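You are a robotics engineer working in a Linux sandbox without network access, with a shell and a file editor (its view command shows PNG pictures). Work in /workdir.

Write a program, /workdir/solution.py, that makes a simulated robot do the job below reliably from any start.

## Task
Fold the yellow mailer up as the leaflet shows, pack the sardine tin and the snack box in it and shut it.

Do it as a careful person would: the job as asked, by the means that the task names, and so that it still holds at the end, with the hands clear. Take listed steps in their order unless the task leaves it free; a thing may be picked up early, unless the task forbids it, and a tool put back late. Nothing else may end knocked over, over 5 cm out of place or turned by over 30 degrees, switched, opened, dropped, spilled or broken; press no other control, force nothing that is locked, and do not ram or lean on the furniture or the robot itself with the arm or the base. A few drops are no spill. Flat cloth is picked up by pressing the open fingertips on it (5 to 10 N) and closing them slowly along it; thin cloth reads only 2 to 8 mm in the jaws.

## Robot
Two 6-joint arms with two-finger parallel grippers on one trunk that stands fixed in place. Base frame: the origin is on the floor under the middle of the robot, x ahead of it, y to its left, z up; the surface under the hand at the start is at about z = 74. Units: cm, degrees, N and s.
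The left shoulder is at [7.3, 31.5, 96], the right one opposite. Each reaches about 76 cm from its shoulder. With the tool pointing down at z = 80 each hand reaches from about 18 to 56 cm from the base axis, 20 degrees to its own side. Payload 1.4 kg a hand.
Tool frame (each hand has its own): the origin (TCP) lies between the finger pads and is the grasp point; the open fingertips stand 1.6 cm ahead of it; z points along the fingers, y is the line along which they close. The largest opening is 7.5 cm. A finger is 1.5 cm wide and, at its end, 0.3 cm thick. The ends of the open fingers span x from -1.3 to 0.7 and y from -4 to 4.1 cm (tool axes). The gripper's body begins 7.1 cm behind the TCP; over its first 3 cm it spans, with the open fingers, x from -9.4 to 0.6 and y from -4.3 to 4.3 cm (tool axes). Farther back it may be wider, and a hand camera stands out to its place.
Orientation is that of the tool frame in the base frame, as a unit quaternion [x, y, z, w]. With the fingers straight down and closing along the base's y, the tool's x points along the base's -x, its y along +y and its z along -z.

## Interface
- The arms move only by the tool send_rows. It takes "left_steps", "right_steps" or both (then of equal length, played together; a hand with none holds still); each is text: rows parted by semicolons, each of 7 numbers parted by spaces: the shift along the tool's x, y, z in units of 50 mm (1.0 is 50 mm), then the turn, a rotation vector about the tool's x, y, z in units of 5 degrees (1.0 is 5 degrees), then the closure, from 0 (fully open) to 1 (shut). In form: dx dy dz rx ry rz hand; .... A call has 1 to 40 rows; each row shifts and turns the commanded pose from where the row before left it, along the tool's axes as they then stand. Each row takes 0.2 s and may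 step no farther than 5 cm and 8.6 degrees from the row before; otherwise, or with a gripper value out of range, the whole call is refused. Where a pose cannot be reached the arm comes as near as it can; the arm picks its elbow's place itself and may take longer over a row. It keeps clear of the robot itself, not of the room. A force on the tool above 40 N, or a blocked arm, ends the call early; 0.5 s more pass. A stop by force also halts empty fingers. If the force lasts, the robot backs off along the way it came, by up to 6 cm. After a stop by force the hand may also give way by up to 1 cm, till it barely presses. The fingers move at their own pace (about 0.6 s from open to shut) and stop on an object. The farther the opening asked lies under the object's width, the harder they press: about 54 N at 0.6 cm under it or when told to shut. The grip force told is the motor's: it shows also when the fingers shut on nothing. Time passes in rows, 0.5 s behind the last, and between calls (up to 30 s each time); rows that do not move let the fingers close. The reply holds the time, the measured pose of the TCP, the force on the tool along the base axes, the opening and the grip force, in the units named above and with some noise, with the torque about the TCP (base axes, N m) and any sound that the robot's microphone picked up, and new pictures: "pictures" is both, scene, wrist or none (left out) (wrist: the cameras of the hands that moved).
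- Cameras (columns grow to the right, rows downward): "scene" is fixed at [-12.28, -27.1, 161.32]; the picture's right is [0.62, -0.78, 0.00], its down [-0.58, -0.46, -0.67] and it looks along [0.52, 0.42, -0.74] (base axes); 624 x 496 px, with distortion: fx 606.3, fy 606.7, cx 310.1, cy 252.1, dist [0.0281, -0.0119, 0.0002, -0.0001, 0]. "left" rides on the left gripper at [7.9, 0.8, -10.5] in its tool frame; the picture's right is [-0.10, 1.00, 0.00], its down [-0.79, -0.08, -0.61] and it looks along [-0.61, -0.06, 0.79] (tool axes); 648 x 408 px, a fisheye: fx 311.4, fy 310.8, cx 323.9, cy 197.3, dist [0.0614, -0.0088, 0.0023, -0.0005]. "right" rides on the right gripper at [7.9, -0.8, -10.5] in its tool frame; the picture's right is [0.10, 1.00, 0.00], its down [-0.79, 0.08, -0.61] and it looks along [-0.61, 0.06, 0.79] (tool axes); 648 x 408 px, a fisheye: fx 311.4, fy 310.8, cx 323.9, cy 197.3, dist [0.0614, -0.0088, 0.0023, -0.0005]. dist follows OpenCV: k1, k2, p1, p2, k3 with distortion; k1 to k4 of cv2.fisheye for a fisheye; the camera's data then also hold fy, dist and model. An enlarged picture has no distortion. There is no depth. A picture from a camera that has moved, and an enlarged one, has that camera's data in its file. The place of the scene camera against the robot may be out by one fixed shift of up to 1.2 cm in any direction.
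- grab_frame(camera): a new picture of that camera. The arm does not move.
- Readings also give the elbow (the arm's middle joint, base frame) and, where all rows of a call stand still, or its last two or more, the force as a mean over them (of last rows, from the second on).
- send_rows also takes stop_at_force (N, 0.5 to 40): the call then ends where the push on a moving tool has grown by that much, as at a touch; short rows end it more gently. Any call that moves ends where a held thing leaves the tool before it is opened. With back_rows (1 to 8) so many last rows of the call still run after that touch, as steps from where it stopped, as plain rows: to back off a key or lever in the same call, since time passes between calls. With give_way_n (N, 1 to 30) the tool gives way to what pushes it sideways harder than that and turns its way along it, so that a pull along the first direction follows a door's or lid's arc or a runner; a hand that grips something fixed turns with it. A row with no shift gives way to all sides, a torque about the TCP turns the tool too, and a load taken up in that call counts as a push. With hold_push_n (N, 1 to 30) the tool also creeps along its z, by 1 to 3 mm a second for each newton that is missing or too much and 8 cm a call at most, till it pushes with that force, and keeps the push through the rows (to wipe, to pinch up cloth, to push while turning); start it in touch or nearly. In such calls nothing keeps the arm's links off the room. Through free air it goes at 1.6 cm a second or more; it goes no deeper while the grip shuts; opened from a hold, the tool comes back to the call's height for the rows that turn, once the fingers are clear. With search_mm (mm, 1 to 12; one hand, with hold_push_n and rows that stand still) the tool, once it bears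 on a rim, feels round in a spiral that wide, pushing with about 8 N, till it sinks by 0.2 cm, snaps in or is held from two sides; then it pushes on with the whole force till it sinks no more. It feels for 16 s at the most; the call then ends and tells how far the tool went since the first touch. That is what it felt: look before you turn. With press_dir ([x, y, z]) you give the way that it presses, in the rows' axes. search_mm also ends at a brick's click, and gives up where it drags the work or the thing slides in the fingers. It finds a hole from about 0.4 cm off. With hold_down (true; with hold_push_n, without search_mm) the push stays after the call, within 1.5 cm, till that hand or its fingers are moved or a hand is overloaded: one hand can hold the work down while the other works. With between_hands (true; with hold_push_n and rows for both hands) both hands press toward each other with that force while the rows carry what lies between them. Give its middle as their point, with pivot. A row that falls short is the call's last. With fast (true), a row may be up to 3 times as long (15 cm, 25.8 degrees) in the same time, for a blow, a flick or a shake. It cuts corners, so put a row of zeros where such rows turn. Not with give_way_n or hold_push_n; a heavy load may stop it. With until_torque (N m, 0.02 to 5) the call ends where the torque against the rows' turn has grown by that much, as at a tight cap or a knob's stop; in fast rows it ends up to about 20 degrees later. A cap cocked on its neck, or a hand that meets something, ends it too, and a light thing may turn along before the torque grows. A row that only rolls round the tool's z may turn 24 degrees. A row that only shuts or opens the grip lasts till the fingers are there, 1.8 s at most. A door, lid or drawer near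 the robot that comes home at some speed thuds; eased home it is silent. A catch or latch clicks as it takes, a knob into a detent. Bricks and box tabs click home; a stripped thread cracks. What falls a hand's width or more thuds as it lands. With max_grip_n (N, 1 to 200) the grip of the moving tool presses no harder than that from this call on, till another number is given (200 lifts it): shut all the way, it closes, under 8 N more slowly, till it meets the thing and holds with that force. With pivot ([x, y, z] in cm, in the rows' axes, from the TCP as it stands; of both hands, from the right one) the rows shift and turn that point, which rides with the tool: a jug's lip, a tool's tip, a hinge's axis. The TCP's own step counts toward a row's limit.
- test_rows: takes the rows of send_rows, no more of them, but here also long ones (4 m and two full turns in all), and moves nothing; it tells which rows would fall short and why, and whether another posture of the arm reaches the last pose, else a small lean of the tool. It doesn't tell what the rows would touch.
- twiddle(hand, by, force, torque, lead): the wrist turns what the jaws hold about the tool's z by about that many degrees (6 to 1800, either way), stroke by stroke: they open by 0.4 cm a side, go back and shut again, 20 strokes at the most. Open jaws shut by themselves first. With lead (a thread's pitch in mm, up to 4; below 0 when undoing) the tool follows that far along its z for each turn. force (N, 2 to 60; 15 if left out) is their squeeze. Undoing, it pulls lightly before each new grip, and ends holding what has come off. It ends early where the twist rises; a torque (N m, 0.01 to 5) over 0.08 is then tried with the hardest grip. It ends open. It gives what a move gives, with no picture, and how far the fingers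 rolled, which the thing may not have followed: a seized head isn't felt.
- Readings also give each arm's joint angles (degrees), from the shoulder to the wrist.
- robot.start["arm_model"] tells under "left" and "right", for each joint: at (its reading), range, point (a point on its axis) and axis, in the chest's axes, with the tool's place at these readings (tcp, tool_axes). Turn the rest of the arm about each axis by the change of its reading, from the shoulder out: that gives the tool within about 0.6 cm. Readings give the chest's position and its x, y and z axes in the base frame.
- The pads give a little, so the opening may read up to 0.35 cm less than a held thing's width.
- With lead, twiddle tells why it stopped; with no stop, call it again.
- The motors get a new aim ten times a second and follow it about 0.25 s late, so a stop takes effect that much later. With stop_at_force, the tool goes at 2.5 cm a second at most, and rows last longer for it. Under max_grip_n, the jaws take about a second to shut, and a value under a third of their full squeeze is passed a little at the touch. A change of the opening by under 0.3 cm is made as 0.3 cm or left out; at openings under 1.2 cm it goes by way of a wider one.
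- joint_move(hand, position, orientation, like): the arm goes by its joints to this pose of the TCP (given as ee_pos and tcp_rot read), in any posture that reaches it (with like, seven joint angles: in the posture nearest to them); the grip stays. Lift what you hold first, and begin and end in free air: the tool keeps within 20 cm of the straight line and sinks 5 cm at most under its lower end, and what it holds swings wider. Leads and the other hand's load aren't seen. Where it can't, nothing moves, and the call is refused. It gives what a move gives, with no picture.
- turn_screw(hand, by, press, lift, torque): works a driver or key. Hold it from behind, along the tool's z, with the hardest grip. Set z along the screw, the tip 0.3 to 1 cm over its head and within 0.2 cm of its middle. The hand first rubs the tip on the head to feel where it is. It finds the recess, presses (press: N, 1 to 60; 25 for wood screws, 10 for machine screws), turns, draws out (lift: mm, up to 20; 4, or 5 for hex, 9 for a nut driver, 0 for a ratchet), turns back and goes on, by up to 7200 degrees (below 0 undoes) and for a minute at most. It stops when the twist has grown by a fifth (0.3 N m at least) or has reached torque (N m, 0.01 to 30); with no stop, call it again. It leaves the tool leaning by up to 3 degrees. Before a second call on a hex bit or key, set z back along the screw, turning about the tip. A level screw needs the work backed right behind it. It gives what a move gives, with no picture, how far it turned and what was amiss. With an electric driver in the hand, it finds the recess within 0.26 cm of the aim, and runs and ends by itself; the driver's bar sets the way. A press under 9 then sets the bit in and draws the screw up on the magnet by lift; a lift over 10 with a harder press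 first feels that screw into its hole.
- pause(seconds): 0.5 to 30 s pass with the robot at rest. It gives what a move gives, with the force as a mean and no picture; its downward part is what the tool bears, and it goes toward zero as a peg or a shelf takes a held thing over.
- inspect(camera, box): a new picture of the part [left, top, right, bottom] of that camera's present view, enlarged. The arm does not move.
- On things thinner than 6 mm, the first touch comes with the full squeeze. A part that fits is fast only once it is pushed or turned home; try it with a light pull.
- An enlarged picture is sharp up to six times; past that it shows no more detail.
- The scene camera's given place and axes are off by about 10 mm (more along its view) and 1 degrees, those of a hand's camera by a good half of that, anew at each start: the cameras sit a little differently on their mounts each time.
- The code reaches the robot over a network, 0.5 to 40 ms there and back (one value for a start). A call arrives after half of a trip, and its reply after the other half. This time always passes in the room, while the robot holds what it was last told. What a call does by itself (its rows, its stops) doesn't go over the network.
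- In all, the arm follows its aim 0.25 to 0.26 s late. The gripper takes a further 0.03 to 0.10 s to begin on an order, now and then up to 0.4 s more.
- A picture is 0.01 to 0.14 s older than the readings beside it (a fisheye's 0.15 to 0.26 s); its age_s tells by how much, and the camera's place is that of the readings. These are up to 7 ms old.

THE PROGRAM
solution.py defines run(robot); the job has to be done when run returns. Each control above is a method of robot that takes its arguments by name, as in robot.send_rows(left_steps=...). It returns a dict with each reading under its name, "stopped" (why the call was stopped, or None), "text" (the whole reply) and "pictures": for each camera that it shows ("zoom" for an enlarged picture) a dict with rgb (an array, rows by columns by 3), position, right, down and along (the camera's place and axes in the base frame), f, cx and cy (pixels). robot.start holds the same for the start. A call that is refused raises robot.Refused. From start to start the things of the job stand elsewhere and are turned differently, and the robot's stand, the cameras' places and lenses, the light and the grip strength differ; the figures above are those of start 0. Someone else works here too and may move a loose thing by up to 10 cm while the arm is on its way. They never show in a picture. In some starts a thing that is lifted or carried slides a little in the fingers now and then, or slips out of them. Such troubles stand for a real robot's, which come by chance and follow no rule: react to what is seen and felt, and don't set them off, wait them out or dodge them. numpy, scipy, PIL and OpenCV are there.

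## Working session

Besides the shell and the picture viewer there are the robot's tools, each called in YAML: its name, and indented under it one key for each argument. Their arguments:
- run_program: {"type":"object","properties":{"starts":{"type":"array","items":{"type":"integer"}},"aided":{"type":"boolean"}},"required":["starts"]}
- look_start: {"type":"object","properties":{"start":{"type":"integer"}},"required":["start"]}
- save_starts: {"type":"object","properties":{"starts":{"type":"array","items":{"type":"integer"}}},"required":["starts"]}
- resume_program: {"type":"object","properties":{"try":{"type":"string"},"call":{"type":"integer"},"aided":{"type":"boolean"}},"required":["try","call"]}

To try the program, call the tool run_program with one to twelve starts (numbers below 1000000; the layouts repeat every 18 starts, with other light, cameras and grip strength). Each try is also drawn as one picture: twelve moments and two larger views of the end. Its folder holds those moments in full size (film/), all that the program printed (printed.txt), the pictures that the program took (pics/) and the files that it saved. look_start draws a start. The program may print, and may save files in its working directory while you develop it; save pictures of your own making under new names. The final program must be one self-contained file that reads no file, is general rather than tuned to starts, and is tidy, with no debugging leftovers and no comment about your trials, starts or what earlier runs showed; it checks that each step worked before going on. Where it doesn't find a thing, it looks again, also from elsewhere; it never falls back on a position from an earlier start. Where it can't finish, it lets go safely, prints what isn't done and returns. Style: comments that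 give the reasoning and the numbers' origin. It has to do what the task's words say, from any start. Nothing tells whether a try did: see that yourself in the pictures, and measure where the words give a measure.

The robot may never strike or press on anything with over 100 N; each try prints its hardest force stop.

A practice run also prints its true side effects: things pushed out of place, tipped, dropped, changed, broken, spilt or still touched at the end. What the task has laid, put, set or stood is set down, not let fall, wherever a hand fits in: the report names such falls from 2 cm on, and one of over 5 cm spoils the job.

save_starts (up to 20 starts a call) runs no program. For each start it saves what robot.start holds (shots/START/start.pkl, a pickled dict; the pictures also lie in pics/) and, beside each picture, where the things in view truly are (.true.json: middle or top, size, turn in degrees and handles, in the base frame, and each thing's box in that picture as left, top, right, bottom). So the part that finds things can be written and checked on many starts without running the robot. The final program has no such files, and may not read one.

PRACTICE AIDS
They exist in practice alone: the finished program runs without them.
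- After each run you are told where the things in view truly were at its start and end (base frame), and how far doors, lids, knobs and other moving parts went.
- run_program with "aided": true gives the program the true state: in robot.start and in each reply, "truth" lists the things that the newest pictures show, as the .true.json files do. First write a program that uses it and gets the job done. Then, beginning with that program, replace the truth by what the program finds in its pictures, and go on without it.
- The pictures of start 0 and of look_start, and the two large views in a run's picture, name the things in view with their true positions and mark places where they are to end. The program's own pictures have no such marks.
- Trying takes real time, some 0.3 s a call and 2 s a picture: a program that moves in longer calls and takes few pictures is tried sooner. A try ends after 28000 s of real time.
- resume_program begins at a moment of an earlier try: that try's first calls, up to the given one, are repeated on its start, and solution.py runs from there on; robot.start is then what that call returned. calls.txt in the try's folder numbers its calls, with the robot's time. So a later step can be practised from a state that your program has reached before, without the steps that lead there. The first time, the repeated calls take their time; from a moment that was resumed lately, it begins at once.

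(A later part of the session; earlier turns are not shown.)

run_program:
  starts: [129,130,131,132,133,134]
  aided: true

```text
start 129: the program ran to its end; ended at 201 s after 170 calls; force stops 0; side effects: none; picture: runs/112_start129/film.png
truly, at the start (base frame, cm): yellow mailer middle [28.6, -4.1, 74.1], turned -79.0 degrees; sardine tin middle [58.8, 21.6, 75.0], turned 63.0 degrees; yellow mailer inside top [28.9, -4.1, 74.3], turned -79.0 degrees; snack box middle [46.9, -27.2, 75.0], turned 46.0 degrees; yellow mailer left back ear middle [35.1, 10.2, 74.1], turned to 0.0 degrees (shut 90.0, open 0.0); yellow mailer left outer wall middle [25.9, 9.1, 74.1], turned to 0.0 degrees (shut 90.0, open 0.0); yellow mailer left wall top middle [25.2, 12.5, 74.1], turned to 0.0 degrees (shut 90.0, open 0.0); yellow mailer right wall top middle [31.9, -20.8, 74.1], turned to 0.0 degrees (shut 90.0, open 0.0); yellow mailer left inner wall middle [24.6, 15.9, 74.1], turned to 0.0 degrees (shut 90.0, open 0.0); yellow mailer right outer wall middle [31.2, -17.4, 74.1], turned to 0.0 degrees (shut 90.0, open 0.0); yellow mailer left lid wing middle [44.5, 10.8, 74.1], turned to 0.0 degrees (shut 90.0, open 0.0); yellow mailer right inner wall middle [32.5, -24.2, 74.1], turned to 0.0 degrees (shut 90.0, open 0.0); yellow mailer back wall middle [37.7, -2.3, 74.1], turned to -0.0 degrees (shut 90.0, open 0.0); yellow mailer right back ear middle [40.0, -14.8, 74.1], turned to 0.0 degrees (shut 90.0, open 0.0); yellow mailer right front ear middle [22.1, -18.4, 74.1], turned to -0.0 degrees (shut 90.0, open 0.0); yellow mailer left front ear middle [17.1, 6.6, 74.1], turned to -0.0 degrees (shut 90.0, open 0.0)
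truly, at the end (base frame, cm): yellow mailer middle [28.6, -4.1, 74.1], turned -79.0 degrees; sardine tin middle [58.8, 21.6, 75.0], turned 63.0 degrees; yellow mailer inside top [28.9, -4.1, 74.3], turned -79.0 degrees; snack box middle [46.9, -27.2, 75.0], turned 46.0 degrees; saltine stack middle [45.2, 43.2, 78.3], turned -83.0 degrees; yellow mailer right inner wall middle [32.5, -24.2, 74.1], turned to 0.0 degrees (shut 90.0, open 0.0); tomato paste can middle [45.2, 52.0, 78.3], turned -83.0 degrees; yellow mailer right wall top middle [31.9, -20.8, 74.1], turned to 0.0 degrees (shut 90.0, open 0.0); yellow mailer right outer wall middle [31.2, -17.4, 74.1], turned to 0.0 degrees (shut 90.0, open 0.0); yellow mailer right front ear middle [22.1, -18.4, 74.1], turned to -0.0 degrees (shut 90.0, open 0.0); salsa jar middle [54.0, 43.2, 78.0], turned -97.0 degrees; yellow mailer left inner wall middle [24.6, 15.9, 74.1], turned to 0.0 degrees (shut 90.0, open 0.0); drying sachet pack middle [49.2, -56.0, 79.2], turned -83.0 degrees; yellow mailer left wall top middle [25.2, 12.5, 74.1], turned to 0.0 degrees (shut 90.0, open 0.0); saltine stack middle [54.0, 52.0, 78.3], turned -97.0 degrees; yellow mailer right back ear middle [40.0, -14.8, 74.1], turned to 0.0 degrees (shut 90.0, open 0.0)
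truly, parts that move: yellow mailer left back ear turns from 90 (shut) to 0 (open) degrees: 0 at the start, 0 to 0 on the way, 0 at the end; yellow mailer left outer wall turns from 90 (shut) to 0 (open) degrees: 0 at the start, 0 to 0 on the way, 0 at the end; yellow mailer left wall top turns from 90 (shut) to 0 (open) degrees: 0 at the start, 0 to 0 on the way, 0 at the end; yellow mailer right wall top turns from 90 (shut) to 0 (open) degrees: 0 at the start, 0 to 0 on the way, 0 at the end; yellow mailer left inner wall turns from 90 (shut) to 0 (open) degrees: 0 at the start, 0 to 0 on the way, 0 at the end; yellow mailer right outer wall turns from 90 (shut) to 0 (open) degrees: 0 at the start, 0 to 0 on the way, 0 at the end; yellow mailer left lid wing turns from 90 (shut) to 0 (open) degrees: 0 at the start, 0 to 0 on the way, 0 at the end; yellow mailer right inner wall turns from 90 (shut) to 0 (open) degrees: 0 at the start, 0 to 0 on the way, 0 at the end
Trying to find the things: the blank doesn't show well enough.
Trying to find the things: the blank doesn't show well enough.
Trying to find the things: the blank doesn't show well enough.
Trying to find the things: the blank doesn't show well enough.
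Trying to find the things: the blank doesn't show well enough.
Trying to find the things: the blank doesn't show well enough.

start 130: the program ran to its end; ended at 521 s after 355 calls; force stops 0; side effects: none; picture: runs/112_start130/film.png
truly, at the start (base frame, cm): yellow mailer middle [34.2, -0.4, 74.2], turned -88.0 degrees; sardine tin middle [45.8, 15.1, 75.3], turned -86.0 degrees; yellow mailer inside top [34.6, -0.3, 74.3], turned -88.0 degrees; snack box middle [53.3, -36.1, 75.0], turned -92.0 degrees; tomato paste can middle [45.2, 47.0, 78.3], turned -83.0 degrees; saltine stack middle [45.2, 38.2, 78.3], turned -83.0 degrees; saltine stack middle [54.0, 47.0, 78.3], turned -97.0 degrees; salsa jar middle [54.0, 38.2, 78.0], turned -97.0 degrees; storage caddy middle [51.2, 64.5, 77.0], turned -90.0 degrees; salsa jar middle [62.8, 47.0, 78.0], turned -83.0 degrees; tomato paste can middle [62.8, 38.2, 78.3], turned -97.0 degrees; drying sachet pack middle [49.2, -61.0, 79.2], turned -83.0 degrees; yellow mailer left inner wall middle [33.3, 20.0, 74.2], turned to -0.0 degrees (shut 90.0, open 0.0); yellow mailer left wall top middle [33.5, 16.6, 74.2], turned to -0.0 degrees (shut 90.0, open 0.0); yellow mailer right inner wall middle [35.1, -20.8, 74.2], turned to 0.0 degrees (shut 90.0, open 0.0); bag clip pack middle [57.2, -58.5, 79.2], turned -86.0 degrees
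truly, at the end (base frame, cm): yellow mailer middle [37.9, -6.3, 76.2], turned -93.0 degrees; sardine tin middle [30.9, 46.8, 75.0], turned -1.0 degrees; yellow mailer inside top [38.4, -6.4, 76.2], turned -93.0 degrees; snack box middle [32.7, 57.6, 75.0], turned 0.0 degrees; saltine stack middle [45.2, 38.2, 78.3], turned -83.0 degrees; yellow mailer right inner wall middle [36.8, -26.7, 76.3], turned to -0.0 degrees (shut 90.0, open 0.0); yellow mailer right front ear middle [31.2, -18.7, 81.3], turned to 0.8 degrees (shut 90.0, open 0.0); tomato paste can middle [45.2, 47.0, 78.3], turned -83.0 degrees; yellow mailer right wall top middle [37.0, -23.3, 76.2], turned to 0.1 degrees (shut 90.0, open 0.0); yellow mailer right outer wall middle [37.2, -19.8, 76.2], turned to 0.2 degrees (shut 90.0, open 0.0); salsa jar middle [54.0, 38.2, 78.0], turned -97.0 degrees; saltine stack middle [54.0, 47.0, 78.3], turned -97.0 degrees; yellow mailer left inner wall middle [39.2, 14.0, 76.3], turned to -0.0 degrees (shut 90.0, open 0.0); yellow mailer right back ear middle [46.0, -19.6, 74.4], turned to 0.6 degrees (shut 90.0, open 0.0); yellow mailer left front ear middle [32.6, 6.7, 81.3], turned to 0.0 degrees (shut 90.0, open 0.0); yellow mailer left wall top middle [38.9, 10.6, 76.3], turned to 0.1 degrees (shut 90.0, open 0.0)
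truly, parts that move: yellow mailer left inner wall turns from 90 (shut) to 0 (open) degrees: -0 at the start, -0 to -0 on the way, -0 at the end; yellow mailer left wall top turns from 90 (shut) to 0 (open) degrees: -0 at the start, -0 to 0.2 on the way, 0.1 at the end; yellow mailer right inner wall turns from 90 (shut) to 0 (open) degrees: 0 at the start, 0 to 0 on the way, -0 at the end; yellow mailer right wall top turns from 90 (shut) to 0 (open) degrees: 0 at the start, 0 to 0.1 on the way, 0.1 at the end; yellow mailer right outer wall turns from 90 (shut) to 0 (open) degrees: 0 at the start, 0 to 2 on the way, 0.2 at the end; yellow mailer right front ear turns from 90 (shut) to 0 (open) degrees: 0 at the start, 0 to 0.9 on the way, 0.8 at the end; yellow mailer left outer wall turns from 90 (shut) to 0 (open) degrees: -0 at the start, -0 to 0.6 on the way, 0.4 at the end; yellow mailer left front ear turns from 90 (shut) to 0 (open) degrees: -0 at the start, -0 to -0 on the way, 0 at the end
Trying to raise the back wall: the mailer is not where it should be.
Trying to raise the back wall: the mailer is not where it should be.
Trying to raise the back wall: the mailer is not where it should be.
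Trying to raise the back wall: the mailer is not where it should be.
Trying to raise the back wall: the mailer is not where it should be.
Trying to raise the back wall: the mailer is not where it should be.

start 131: the program ran to its end; ended at 569 s after 376 calls; force stops 0; side effects: none; picture: runs/112_start131/film.png
truly, at the start (base frame, cm): yellow mailer middle [33.3, -17.0, 74.1], turned -127.0 degrees; sardine tin middle [49.4, 14.5, 75.0], turned 140.0 degrees; yellow mailer inside top [33.7, -17.2, 74.3], turned -127.0 degrees; snack box middle [70.7, -37.0, 75.0], turned 70.0 degrees; tomato paste can middle [50.2, 42.0, 78.3], turned -83.0 degrees; saltine stack middle [50.2, 33.2, 78.3], turned -83.0 degrees; yellow mailer right outer wall middle [25.3, -27.8, 74.1], turned to 0.0 degrees (shut 90.0, open 0.0); yellow mailer right back ear middle [33.1, -32.7, 74.1], turned to 0.0 degrees (shut 90.0, open 0.0); yellow mailer right wall top middle [23.2, -30.6, 74.1], turned to 0.0 degrees (shut 90.0, open 0.0); yellow mailer back wall middle [40.8, -22.5, 74.1], turned to -0.0 degrees (shut 90.0, open 0.0); yellow mailer right front ear middle [18.4, -21.7, 74.1], turned to -0.0 degrees (shut 90.0, open 0.0); yellow mailer right inner wall middle [21.2, -33.4, 74.1], turned to 0.0 degrees (shut 90.0, open 0.0); yellow mailer front wall middle [25.9, -11.4, 74.1], turned to 0.0 degrees (shut 90.0, open 0.0); yellow mailer right lid wing middle [41.3, -37.3, 74.1], turned to 0.0 degrees (shut 90.0, open 0.0); yellow mailer lid middle [48.1, -28.0, 74.1], turned to -0.0 degrees (shut 90.0, open 0.0); saltine stack middle [59.0, 42.0, 78.3], turned -97.0 degrees
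truly, at the end (base frame, cm): yellow mailer middle [42.8, -5.7, 75.6], turned -88.0 degrees; sardine tin middle [34.9, 46.9, 75.0], turned 179.0 degrees; yellow mailer inside top [43.3, -5.7, 75.6], turned -88.0 degrees; snack box middle [34.4, 57.7, 75.0], turned -1.0 degrees; yellow mailer right front ear middle [36.6, -18.6, 79.9], turned to 0.5 degrees (shut 90.0, open 0.0); tomato paste can middle [50.2, 42.0, 78.3], turned -83.0 degrees; saltine stack middle [50.2, 33.2, 78.3], turned -83.0 degrees; yellow mailer right inner wall middle [43.5, -26.1, 75.6], turned to -0.1 degrees (shut 90.0, open 0.0); yellow mailer right wall top middle [43.4, -22.7, 75.6], turned to 0.1 degrees (shut 90.0, open 0.0); yellow mailer right outer wall middle [43.3, -19.2, 75.6], turned to -0.0 degrees (shut 90.0, open 0.0); yellow mailer left inner wall middle [42.3, 14.7, 75.7], turned to 0.0 degrees (shut 90.0, open 0.0); saltine stack middle [59.0, 42.0, 78.3], turned -97.0 degrees; salsa jar middle [59.0, 33.2, 78.0], turned -97.0 degrees; yellow mailer left wall top middle [42.4, 11.3, 75.7], turned to 0.1 degrees (shut 90.0, open 0.0); yellow mailer left front ear middle [35.9, 6.9, 79.9], turned to 1.3 degrees (shut 90.0, open 0.0); yellow mailer right back ear middle [52.2, -18.1, 74.5], turned to 0.7 degrees (shut 90.0, open 0.0)
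truly, parts that move: yellow mailer right outer wall turns from 90 (shut) to 0 (open) degrees: 0 at the start, 0 to 2 on the way, -0 at the end; yellow mailer right back ear turns from 90 (shut) to 0 (open) degrees: 0 at the start, 0 to 0.8 on the way, 0.7 at the end; yellow mailer right wall top turns from 90 (shut) to 0 (open) degrees: 0 at the start, 0 to 0.2 on the way, 0.1 at the end; yellow mailer back wall turns from 90 (shut) to 0 (open) degrees: -0 at the start, -0 to 47 on the way, 19.4 at the end; yellow mailer right front ear turns from 90 (shut) to 0 (open) degrees: -0 at the start, -0 to 0.5 on the way, 0.5 at the end; yellow mailer right inner wall turns from 90 (shut) to 0 (open) degrees: 0 at the start, -0.1 to 0 on the way, -0.1 at the end; yellow mailer front wall turns from 90 (shut) to 0 (open) degrees: 0 at the start, 0 to 118.7 on the way, 63.8 at the end; yellow mailer right lid wing turns from 90 (shut) to 0 (open) degrees: 0 at the start, 0 to 0.7 on the way, 0.7 at the end
Trying to raise the back wall: the front wall is not between the fingers.
Trying to raise the back wall: the mailer is not where it should be.
Trying to raise the back wall: the mailer is not where it should be.
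Trying to raise the back wall: the mailer is not where it should be.
Trying to raise the back wall: the mailer is not where it should be.
Trying to raise the back wall: the mailer is not where it should be.

start 132: the program ran to its end; ended at 910 s after 632 calls; force stops 0; side effects: none; picture: runs/112_start132/film.png
truly, at the start (base frame, cm): yellow mailer middle [41.9, 3.2, 74.1], turned -54.0 degrees; sardine tin middle [39.8, 31.7, 75.0], turned 64.0 degrees; yellow mailer inside top [42.2, 3.4, 74.3], turned -54.0 degrees; snack box middle [52.8, -30.7, 75.0], turned 51.0 degrees; drying sachet pack middle [54.2, -56.0, 79.2], turned -83.0 degrees; yellow mailer left wall top middle [31.9, 16.9, 74.1], turned to 0.0 degrees (shut 90.0, open 0.0); yellow mailer left outer wall middle [33.9, 14.1, 74.1], turned to 0.0 degrees (shut 90.0, open 0.0); yellow mailer left inner wall middle [29.9, 19.7, 74.1], turned to 0.0 degrees (shut 90.0, open 0.0); yellow mailer left front ear middle [27.0, 8.1, 74.1], turned to -0.0 degrees (shut 90.0, open 0.0); yellow mailer left back ear middle [41.8, 18.9, 74.1], turned to 0.0 degrees (shut 90.0, open 0.0); yellow mailer front wall middle [34.4, -2.3, 74.1], turned to 0.0 degrees (shut 90.0, open 0.0); bag clip pack middle [62.2, -53.5, 79.2], turned -86.0 degrees; yellow mailer back wall middle [49.4, 8.7, 74.1], turned to -0.0 degrees (shut 90.0, open 0.0); crossbar middle [50.2, -75.0, 75.2], turned -90.0 degrees; yellow mailer left lid wing middle [50.1, 23.4, 74.1], turned to 0.0 degrees (shut 90.0, open 0.0); yellow mailer lid middle [56.8, 14.0, 74.1], turned to -0.0 degrees (shut 90.0, open 0.0)
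truly, at the end (base frame, cm): saltine stack middle [50.2, 43.2, 78.3], turned -83.0 degrees; tomato paste can middle [50.2, 52.0, 78.3], turned -83.0 degrees; yellow mailer right wall top middle [37.6, -12.1, 80.5], turned to 89.8 degrees (shut 90.0, open 0.0); yellow mailer right outer wall middle [37.6, -12.4, 77.3], turned to 89.6 degrees (shut 90.0, open 0.0); yellow mailer right inner wall middle [37.7, -11.7, 77.4], turned to 89.5 degrees (shut 90.0, open 0.0); salsa jar middle [59.0, 43.2, 78.0], turned -97.0 degrees; yellow mailer left wall top middle [40.3, 7.7, 80.5], turned to 89.6 degrees (shut 90.0, open 0.0); drying sachet pack middle [54.2, -56.0, 79.2], turned -83.0 degrees; yellow mailer left outer wall middle [40.4, 8.1, 77.3], turned to 89.6 degrees (shut 90.0, open 0.0); yellow mailer left inner wall middle [40.3, 7.4, 77.4], turned to 89.8 degrees (shut 90.0, open 0.0); saltine stack middle [59.0, 52.0, 78.3], turned -97.0 degrees; yellow mailer left lid wing middle [40.2, 6.8, 77.9], turned to 93.3 degrees (shut 90.0, open 0.0); yellow mailer lid middle [39.0, -2.2, 80.2], turned to 91.2 degrees (shut 90.0, open 0.0); bag clip pack middle [62.2, -53.5, 79.2], turned -86.0 degrees; yellow mailer front wall middle [32.8, -1.4, 77.3], turned to 89.3 degrees (shut 90.0, open 0.0); yellow mailer tuck flap middle [33.1, -1.4, 77.2], turned to 88.4 degrees (shut 90.0, open 0.0)
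truly, parts that move: yellow mailer left wall top turns from 90 (shut) to 0 (open) degrees: 0 at the start, 0 to 99.4 on the way, 89.6 at the end; yellow mailer left outer wall turns from 90 (shut) to 0 (open) degrees: 0 at the start, 0 to 90.4 on the way, 89.6 at the end; yellow mailer left inner wall turns from 90 (shut) to 0 (open) degrees: 0 at the start, 0 to 111.6 on the way, 89.8 at the end; yellow mailer left front ear turns from 90 (shut) to 0 (open) degrees: -0 at the start, -0 to 160.8 on the way, 89.5 at the end; yellow mailer left back ear turns from 90 (shut) to 0 (open) degrees: 0 at the start, -1.1 to 152.2 on the way, 89.6 at the end; yellow mailer front wall turns from 90 (shut) to 0 (open) degrees: 0 at the start, 0 to 112.6 on the way, 89.3 at the end; yellow mailer back wall turns from 90 (shut) to 0 (open) degrees: -0 at the start, -0 to 142 on the way, 91 at the end; yellow mailer left lid wing turns from 90 (shut) to 0 (open) degrees: 0 at the start, 0 to 160 on the way, 93.3 at the end

start 133: the program ran to its end; ended at 584 s after 382 calls; force stops 0; side effects: none; picture: runs/112_start133/film.png
truly, at the start (base frame, cm): yellow mailer middle [40.8, -11.0, 74.1], turned -122.0 degrees; sardine tin middle [57.1, 37.5, 75.0], turned -31.0 degrees; yellow mailer inside top [41.2, -11.2, 74.3], turned -122.0 degrees; snack box middle [43.3, -29.8, 75.3], turned 29.0 degrees; saltine stack middle [45.2, 48.2, 78.3], turned -83.0 degrees; tomato paste can middle [45.2, 57.0, 78.3], turned -83.0 degrees; yellow mailer right outer wall middle [33.7, -22.4, 74.1], turned to -0.0 degrees (shut 90.0, open 0.0); yellow mailer right wall top middle [31.8, -25.4, 74.1], turned to 0.0 degrees (shut 90.0, open 0.0); yellow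 mailer right front ear middle [26.3, -16.9, 74.2], turned to -0.0 degrees (shut 90.0, open 0.0); yellow mailer right inner wall middle [30.0, -28.3, 74.1], turned to 0.0 degrees (shut 90.0, open 0.0); yellow mailer right back ear middle [41.9, -26.7, 74.1], turned to -0.0 degrees (shut 90.0, open 0.0); yellow mailer front wall middle [33.0, -6.1, 74.1], turned to 0.0 degrees (shut 90.0, open 0.0); yellow mailer back wall middle [48.7, -15.9, 74.1], turned to -0.0 degrees (shut 90.0, open 0.0); salsa jar middle [54.0, 48.2, 78.0], turned -97.0 degrees; saltine stack middle [54.0, 57.0, 78.3], turned -97.0 degrees; yellow mailer right lid wing middle [50.4, -30.6, 74.1], turned to -0.0 degrees (shut 90.0, open 0.0)
truly, at the end (base frame, cm): yellow mailer middle [29.7, -1.9, 74.2], turned -87.0 degrees; sardine tin middle [29.4, 47.6, 75.0], turned 1.0 degrees; yellow mailer inside top [30.1, -1.9, 74.3], turned -87.0 degrees; snack box middle [30.0, 58.7, 75.0], turned 2.0 degrees; saltine stack middle [45.2, 48.2, 78.3], turned -83.0 degrees; yellow mailer right inner wall middle [30.7, -22.3, 74.2], turned to -0.0 degrees (shut 90.0, open 0.0); yellow mailer right wall top middle [30.5, -18.9, 74.2], turned to 0.5 degrees (shut 90.0, open 0.0); drying sachet pack middle [49.2, -51.0, 79.2], turned -83.0 degrees; yellow mailer left inner wall middle [28.6, 18.5, 74.2], turned to -0.0 degrees (shut 90.0, open 0.0); tomato paste can middle [45.2, 57.0, 78.3], turned -83.0 degrees; yellow mailer right front ear middle [22.9, -15.0, 76.9], turned to 0.0 degrees (shut 90.0, open 0.0); yellow mailer right outer wall middle [30.4, -15.4, 74.1], turned to -0.0 degrees (shut 90.0, open 0.0); salsa jar middle [54.0, 48.2, 78.0], turned -97.0 degrees; yellow mailer left wall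 top middle [28.8, 15.0, 74.2], turned to 0.2 degrees (shut 90.0, open 0.0); yellow mailer right back ear middle [39.5, -14.2, 74.2], turned to 0.1 degrees (shut 90.0, open 0.0); bag clip pack middle [57.2, -48.5, 79.2], turned -86.0 degrees
truly, parts that move: yellow mailer right outer wall turns from 90 (shut) to 0 (open) degrees: -0 at the start, -0 to 0.3 on the way, -0 at the end; yellow mailer right wall top turns from 90 (shut) to 0 (open) degrees: 0 at the start, 0 to 0.5 on the way, 0.5 at the end; yellow mailer right front ear turns from 90 (shut) to 0 (open) degrees: -0 at the start, -0 to -0 on the way, 0 at the end; yellow mailer right inner wall turns from 90 (shut) to 0 (open) degrees: 0 at the start, 0 to 0 on the way, -0 at the end; yellow mailer right back ear turns from 90 (shut) to 0 (open) degrees: -0 at the start, -0 to 0.1 on the way, 0.1 at the end; yellow mailer front wall turns from 90 (shut) to 0 (open) degrees: 0 at the start, 0 to 115.3 on the way, 65.1 at the end; yellow mailer back wall turns from 90 (shut) to 0 (open) degrees: -0 at the start, -0 to -0 on the way, -0 at the end; yellow mailer right lid wing turns from 90 (shut) to 0 (open) degrees: -0 at the start, -0 to 0.1 on the way, 0 at the end
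Trying to turn the blank: an arm could not go on.
Trying to crease the back wall: an arm could not go on.
Trying to crease the back wall: an arm could not go on.
Trying to crease the back wall: an arm could not go on.
Trying to crease the back wall: an arm could not go on.
Trying to crease the back wall: an arm could not go on.
Trying to crease the back wall: an arm could not go on.

start 134: the program ran to its end; ended at 996 s after 683 calls; force stops 1, the hardest at 40 N; side effects: none; picture: runs/112_start134/film.png
truly, at the start (base frame, cm): yellow mailer middle [35.2, 8.8, 74.1], turned -112.0 degrees; sardine tin middle [52.4, 30.3, 75.0], turned -83.0 degrees; yellow mailer inside top [35.6, 8.6, 74.3], turned -112.0 degrees; snack box middle [56.5, -20.7, 75.0], turned -22.0 degrees; saltine stack middle [45.2, 53.2, 78.3], turned -83.0 degrees; tomato paste can middle [45.2, 62.0, 78.3], turned -83.0 degrees; drying sachet pack middle [49.2, -46.0, 79.2], turned -83.0 degrees; salsa jar middle [54.0, 53.2, 78.0], turned -97.0 degrees; saltine stack middle [54.0, 62.0, 78.3], turned -97.0 degrees; bag clip pack middle [57.2, -43.5, 79.2], turned -86.0 degrees; crossbar middle [45.2, -65.0, 75.2], turned -90.0 degrees; storage caddy middle [51.2, 79.5, 77.0], turned -90.0 degrees; yellow mailer left inner wall middle [42.9, 27.7, 74.1], turned to 0.0 degrees (shut 90.0, open 0.0); tomato paste can middle [62.8, 53.2, 78.3], turned -97.0 degrees; yellow mailer left front ear middle [31.5, 24.0, 74.1], turned to -0.0 degrees (shut 90.0, open 0.0); salsa jar middle [62.8, 62.0, 78.0], turned -83.0 degrees
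truly, at the end (base frame, cm): drying sachet pack middle [49.2, -46.0, 79.2], turned -83.0 degrees; saltine stack middle [45.2, 53.2, 78.3], turned -83.0 degrees; yellow mailer right wall top middle [40.3, -11.8, 80.4], turned to 90.5 degrees (shut 90.0, open 0.0); bag clip pack middle [57.2, -43.5, 79.2], turned -86.0 degrees; yellow mailer right outer wall middle [40.3, -12.1, 77.3], turned to 89.6 degrees (shut 90.0, open 0.0); salsa jar middle [54.0, 53.2, 78.0], turned -97.0 degrees; tomato paste can middle [45.2, 62.0, 78.3], turned -83.0 degrees; yellow mailer right inner wall middle [40.4, -11.4, 77.3], turned to 88.9 degrees (shut 90.0, open 0.0); yellow mailer left wall top middle [42.5, 8.2, 80.5], turned to 89.9 degrees (shut 90.0, open 0.0); yellow mailer left outer wall middle [42.5, 8.5, 77.3], turned to 89.6 degrees (shut 90.0, open 0.0); crossbar middle [45.2, -65.0, 75.2], turned -90.0 degrees; yellow mailer left inner wall middle [42.4, 7.8, 77.4], turned to 89.4 degrees (shut 90.0, open 0.0); yellow mailer left lid wing middle [42.4, 7.2, 77.9], turned to 94.0 degrees (shut 90.0, open 0.0); saltine stack middle [54.0, 62.0, 78.3], turned -97.0 degrees; jar label pack middle [65.2, -46.0, 79.2], turned -96.0 degrees; tomato paste can middle [62.8, 53.2, 78.3], turned -97.0 degrees
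truly, parts that move: yellow mailer left inner wall turns from 90 (shut) to 0 (open) degrees: 0 at the start, 0 to 107.3 on the way, 89.4 at the end; yellow mailer left front ear turns from 90 (shut) to 0 (open) degrees: -0 at the start, -0 to 160.9 on the way, 89.5 at the end; yellow mailer right inner wall turns from 90 (shut) to 0 (open) degrees: 0 at the start, 0 to 111.5 on the way, 88.9 at the end; yellow mailer right wall top turns from 90 (shut) to 0 (open) degrees: 0 at the start, 0 to 90.8 on the way, 90.5 at the end; yellow mailer left wall top turns from 90 (shut) to 0 (open) degrees: 0 at the start, 0 to 98.8 on the way, 89.9 at the end; yellow mailer left outer wall turns from 90 (shut) to 0 (open) degrees: 0 at the start, 0 to 90.4 on the way, 89.6 at the end; yellow mailer left back ear turns from 90 (shut) to 0 (open) degrees: 0 at the start, -1.3 to 156.2 on the way, 89.6 at the end; yellow mailer front wall turns from 90 (shut) to 0 (open) degrees: 0 at the start, 0 to 118.4 on the way, 89.3 at the end
Trying to raise the front wall: stopped in row 13 (left hand): the force on the tool passed its limit at 40 N (the readings are from after the stop); the commanded pose is now the measured one.
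```

```bash
cd /workdir; dev/sm 112 129 130 131 132 133 134 | grep -v 'tuck 0>\|SHOWN\|ROOM\|SURVEY \[4, 4\] rms 0'
```

```text
== 129
TROUBLE find the things | the blank doesn't show well enough ['prepare:1676', 'survey:94']
TROUBLE find the things | the blank doesn't show well enough ['prepare:1676', 'survey:94']
TROUBLE find the things | the blank doesn't show well enough ['prepare:1676', 'survey:94']
TROUBLE find the things | the blank doesn't show well enough ['prepare:1676', 'survey:94']
TROUBLE find the things | the blank doesn't show well enough ['prepare:1676', 'survey:94']
TROUBLE find the things | the blank doesn't show well enough ['prepare:1676', 'survey:94']
GAVE UP find the things
END BW-0 FW0 lBE0 lFE-0 lI0 lW0 lO0 lP0 L-0 rBE0 rFE-0 rI0 rO0 rP0 t 200
== 130
SURVEY [9, 10] rms 0.86 err [ 0.59 -0.09] 0.9 cpu 3
  JOINT 233 left 337.7 [-0.05  0.01 -0.05]
  MEASURE err(-0.61,0.30,0.8) prior(-0.6,0.3,1) front 90>90.0/65.5 56 0.32 REJECTED
  MEASURE err(-0.61,0.30,0.8) prior(-0.6,0.3,1) front 90>90.0/65.5 44 0.25 REJECTED
TROUBLE raise the back wall | the mailer is not where it should be ['raise_back_wall:1227', 'hold_for:1165']
  MEASURE err(-0.61,0.30,0.8) prior(-0.6,0.3,1) front 90>90.0/65.5 57 0.31 REJECTED
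  MEASURE err(-0.61,0.30,0.8) prior(-0.6,0.3,1) front 90>90.0/65.5 40 0.23 REJECTED
TROUBLE raise the back wall | the mailer is not where it should be ['raise_back_wall:1227', 'hold_for:1165']
  MEASURE err(-0.61,0.30,0.8) prior(-0.6,0.3,1) front 90>90.0/65.5 57 0.32 REJECTED
  MEASURE err(-0.61,0.30,0.8) prior(-0.6,0.3,1) front 90>90.0/65.5 39 0.22 REJECTED
TROUBLE raise the back wall | the mailer is not where it should be ['raise_back_wall:1227', 'hold_for:1165']
  MEASURE err(-0.61,0.30,0.8) prior(-0.6,0.3,1) front 90>90.0/65.5 57 0.33 REJECTED
  MEASURE err(-0.61,0.30,0.8) prior(-0.6,0.3,1) front 90>90.0/65.5 39 0.2 REJECTED
TROUBLE raise the back wall | the mailer is not where it should be ['raise_back_wall:1227', 'hold_for:1165']
  MEASURE err(-0.61,0.30,0.8) prior(-0.6,0.3,1) front 90>90.0/65.5 57 0.32 REJECTED
  MEASURE err(-0.61,0.30,0.8) prior(-0.6,0.3,1) front 90>90.0/65.5 53 0.32 REJECTED
TROUBLE raise the back wall | the mailer is not where it should be ['raise_back_wall:1227', 'hold_for:1165']
  MEASURE err(-0.61,0.30,0.8) prior(-0.6,0.3,1) front 90>90.0/65.5 56 0.31 REJECTED
  MEASURE err(-0.61,0.30,0.8) prior(-0.6,0.3,1) front 90>90.0/65.5 35 0.2 REJECTED
TROUBLE raise the back wall | the mailer is not where it should be ['raise_back_wall:1227', 'hold_for:1165']
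GAVE UP raise the back wall
END BW23 FW66 lBE0 lFE0 lI-0 lW0 lO0 lP0 L0 rBE1 rFE1 rI-0 rW0 rO0 rP0 T0 t 522
== 131
SURVEY [10, 10] rms 0.75 err [-0.48  0.81] 0.8 cpu 2
  MEASURE err(-0.08,0.07,-0.4) prior(0.8,0.1,-1) front 73>72.8/67.7 190 0.95
  MEASURE err(-0.14,0.17,-0.4) prior(-0.1,0.1,-0) front 73>72.8/67.7 194 0.94
  MEASURE err(-0.06,0.13,-0.4) prior(-0.2,1.3,-8) front 73>72.8/67.2 138 0.97
  MEASURE err(1.70,-4.10,-0.4) prior(-0.5,0.2,1) front 90>90.1/66.2 99 0.41
TROUBLE raise the back wall | the front wall is not between the fingers ['raise_back_wall:1227', 'hold_for:1166']
  MEASURE err(0.28,-5.17,-8.4) prior(0.3,-5.2,-8) front 90>90.1/63.8 37 0.21 REJECTED
  MEASURE err(0.28,-5.17,-8.4) prior(0.3,-5.2,-8) front 90>90.1/63.8 43 0.24 REJECTED
TROUBLE raise the back wall | the mailer is not where it should be ['raise_back_wall:1227', 'hold_for:1165']
  MEASURE err(0.28,-5.17,-8.4) prior(0.3,-5.2,-8) front 90>90.1/63.8 45 0.27 REJECTED
  MEASURE err(0.28,-5.17,-8.4) prior(0.3,-5.2,-8) front 90>90.1/63.8 40 0.25 REJECTED
TROUBLE raise the back wall | the mailer is not where it should be ['raise_back_wall:1227', 'hold_for:1165']
  MEASURE err(0.28,-5.17,-8.4) prior(0.3,-5.2,-8) front 90>90.1/63.8 43 0.25 REJECTED
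  MEASURE err(0.28,-5.17,-8.4) prior(0.3,-5.2,-8) front 90>90.1/63.8 41 0.25 REJECTED
TROUBLE raise the back wall | the mailer is not where it should be ['raise_back_wall:1227', 'hold_for:1165']
  MEASURE err(0.28,-5.17,-8.4) prior(0.3,-5.2,-8) front 90>90.1/63.8 40 0.23 REJECTED
  MEASURE err(0.28,-5.17,-8.4) prior(0.3,-5.2,-8) front 90>90.1/63.8 43 0.26 REJECTED
TROUBLE raise the back wall | the mailer is not where it should be ['raise_back_wall:1227', 'hold_for:1165']
  MEASURE err(0.28,-5.17,-8.4) prior(0.3,-5.2,-8) front 90>90.1/63.8 38 0.22 REJECTED
  MEASURE err(0.28,-5.17,-8.4) prior(0.3,-5.2,-8) front 90>90.1/63.8 41 0.25 REJECTED
TROUBLE raise the back wall | the mailer is not where it should be ['raise_back_wall:1227', 'hold_for:1165']
GAVE UP raise the back wall
END BW19 FW64 lBE1 lFE1 lI0 lW0 lO1 lP0 L0 rBE1 rFE0 rI-0 rW1 rO-0 rP0 T-0 t 569
== 132
SURVEY [9, 10] rms 0.79 err [ 1.36 -0.42] 1.4 cpu 2
  JOINT 614 left 886.6 [0.   0.04 0.18]
  JOINT 623 right 896.8 [ 0.13 -0.09  0.25]
DONE
END lW93 t 910
== 133
TROUBLE turn the blank | an arm could not go on ['turn_blank:1683', 'bring:1103']
  JOINT 122 right 158.3 [-0.07 -0.04 -0.04]
  JOINT 124 left 160.0 [ 0.01 -0.11  0.17]
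SURVEY [10, 10] rms 0.81 err [-0.66 -0.54] -1.3 cpu 2
TROUBLE crease the back wall | an arm could not go on ['break_back_crease:1204', 'take_hold:1128']
  JOINT 336 left 505.1 [ 0.09 -0.02  0.15]
TROUBLE crease the back wall | an arm could not go on ['break_back_crease:1204', 'take_hold:1128']
  JOINT 345 left 520.8 [-0.03  0.07  0.05]
TROUBLE crease the back wall | an arm could not go on ['break_back_crease:1204', 'take_hold:1128']
  JOINT 354 left 536.3 [ 0.02 -0.02  0.07]
TROUBLE crease the back wall | an arm could not go on ['break_back_crease:1204', 'take_hold:1128']
  JOINT 363 left 551.9 [-0.05  0.01  0.13]
TROUBLE crease the back wall | an arm could not go on ['break_back_crease:1204', 'take_hold:1128']
  JOINT 372 left 567.4 [ 0.08 -0.02  0.05]
TROUBLE crease the back wall | an arm could not go on ['break_back_crease:1204', 'take_hold:1128']
  JOINT 381 left 583.5 [-0.04 -0.04  0.12]
GAVE UP crease the back wall
END BW-0 FW65 lBE0 lFE0 lI-0 lW0 lO-0 lP0 L-0 rBE0 rFE0 rI-0 rW0 rO-0 rP0 T0 t 584
== 134
SURVEY [9, 10] rms 0.74 err [-0.55  0.62] 0.3 cpu 2
TROUBLE raise the front wall | stopped in row 13 (left hand): the force on the tool passed its limit at 40 N (the readings are from after the ['raise_
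  JOINT 219 left 303.7 [0.06 0.05 0.05]
DONE
END lW94 rW94 t 996
```

```bash
cd /workdir; wc -l src/*.py; ls runs | tail -20
```

```text
  347 src/p1_base.py
   55 src/p2_box.py
  305 src/p3_vision.py
  206 src/p4_ways.py
  821 src/p5_job.py
 1734 total
103_start118
104_start121
105_start121
106_start121
107_start121
108_start121
109_start121
110_start121
111_start118
111_start124
111_start125
111_start126
111_start127
111_start128
112_start129
112_start130
112_start131
112_start132
112_start133
112_start134
```

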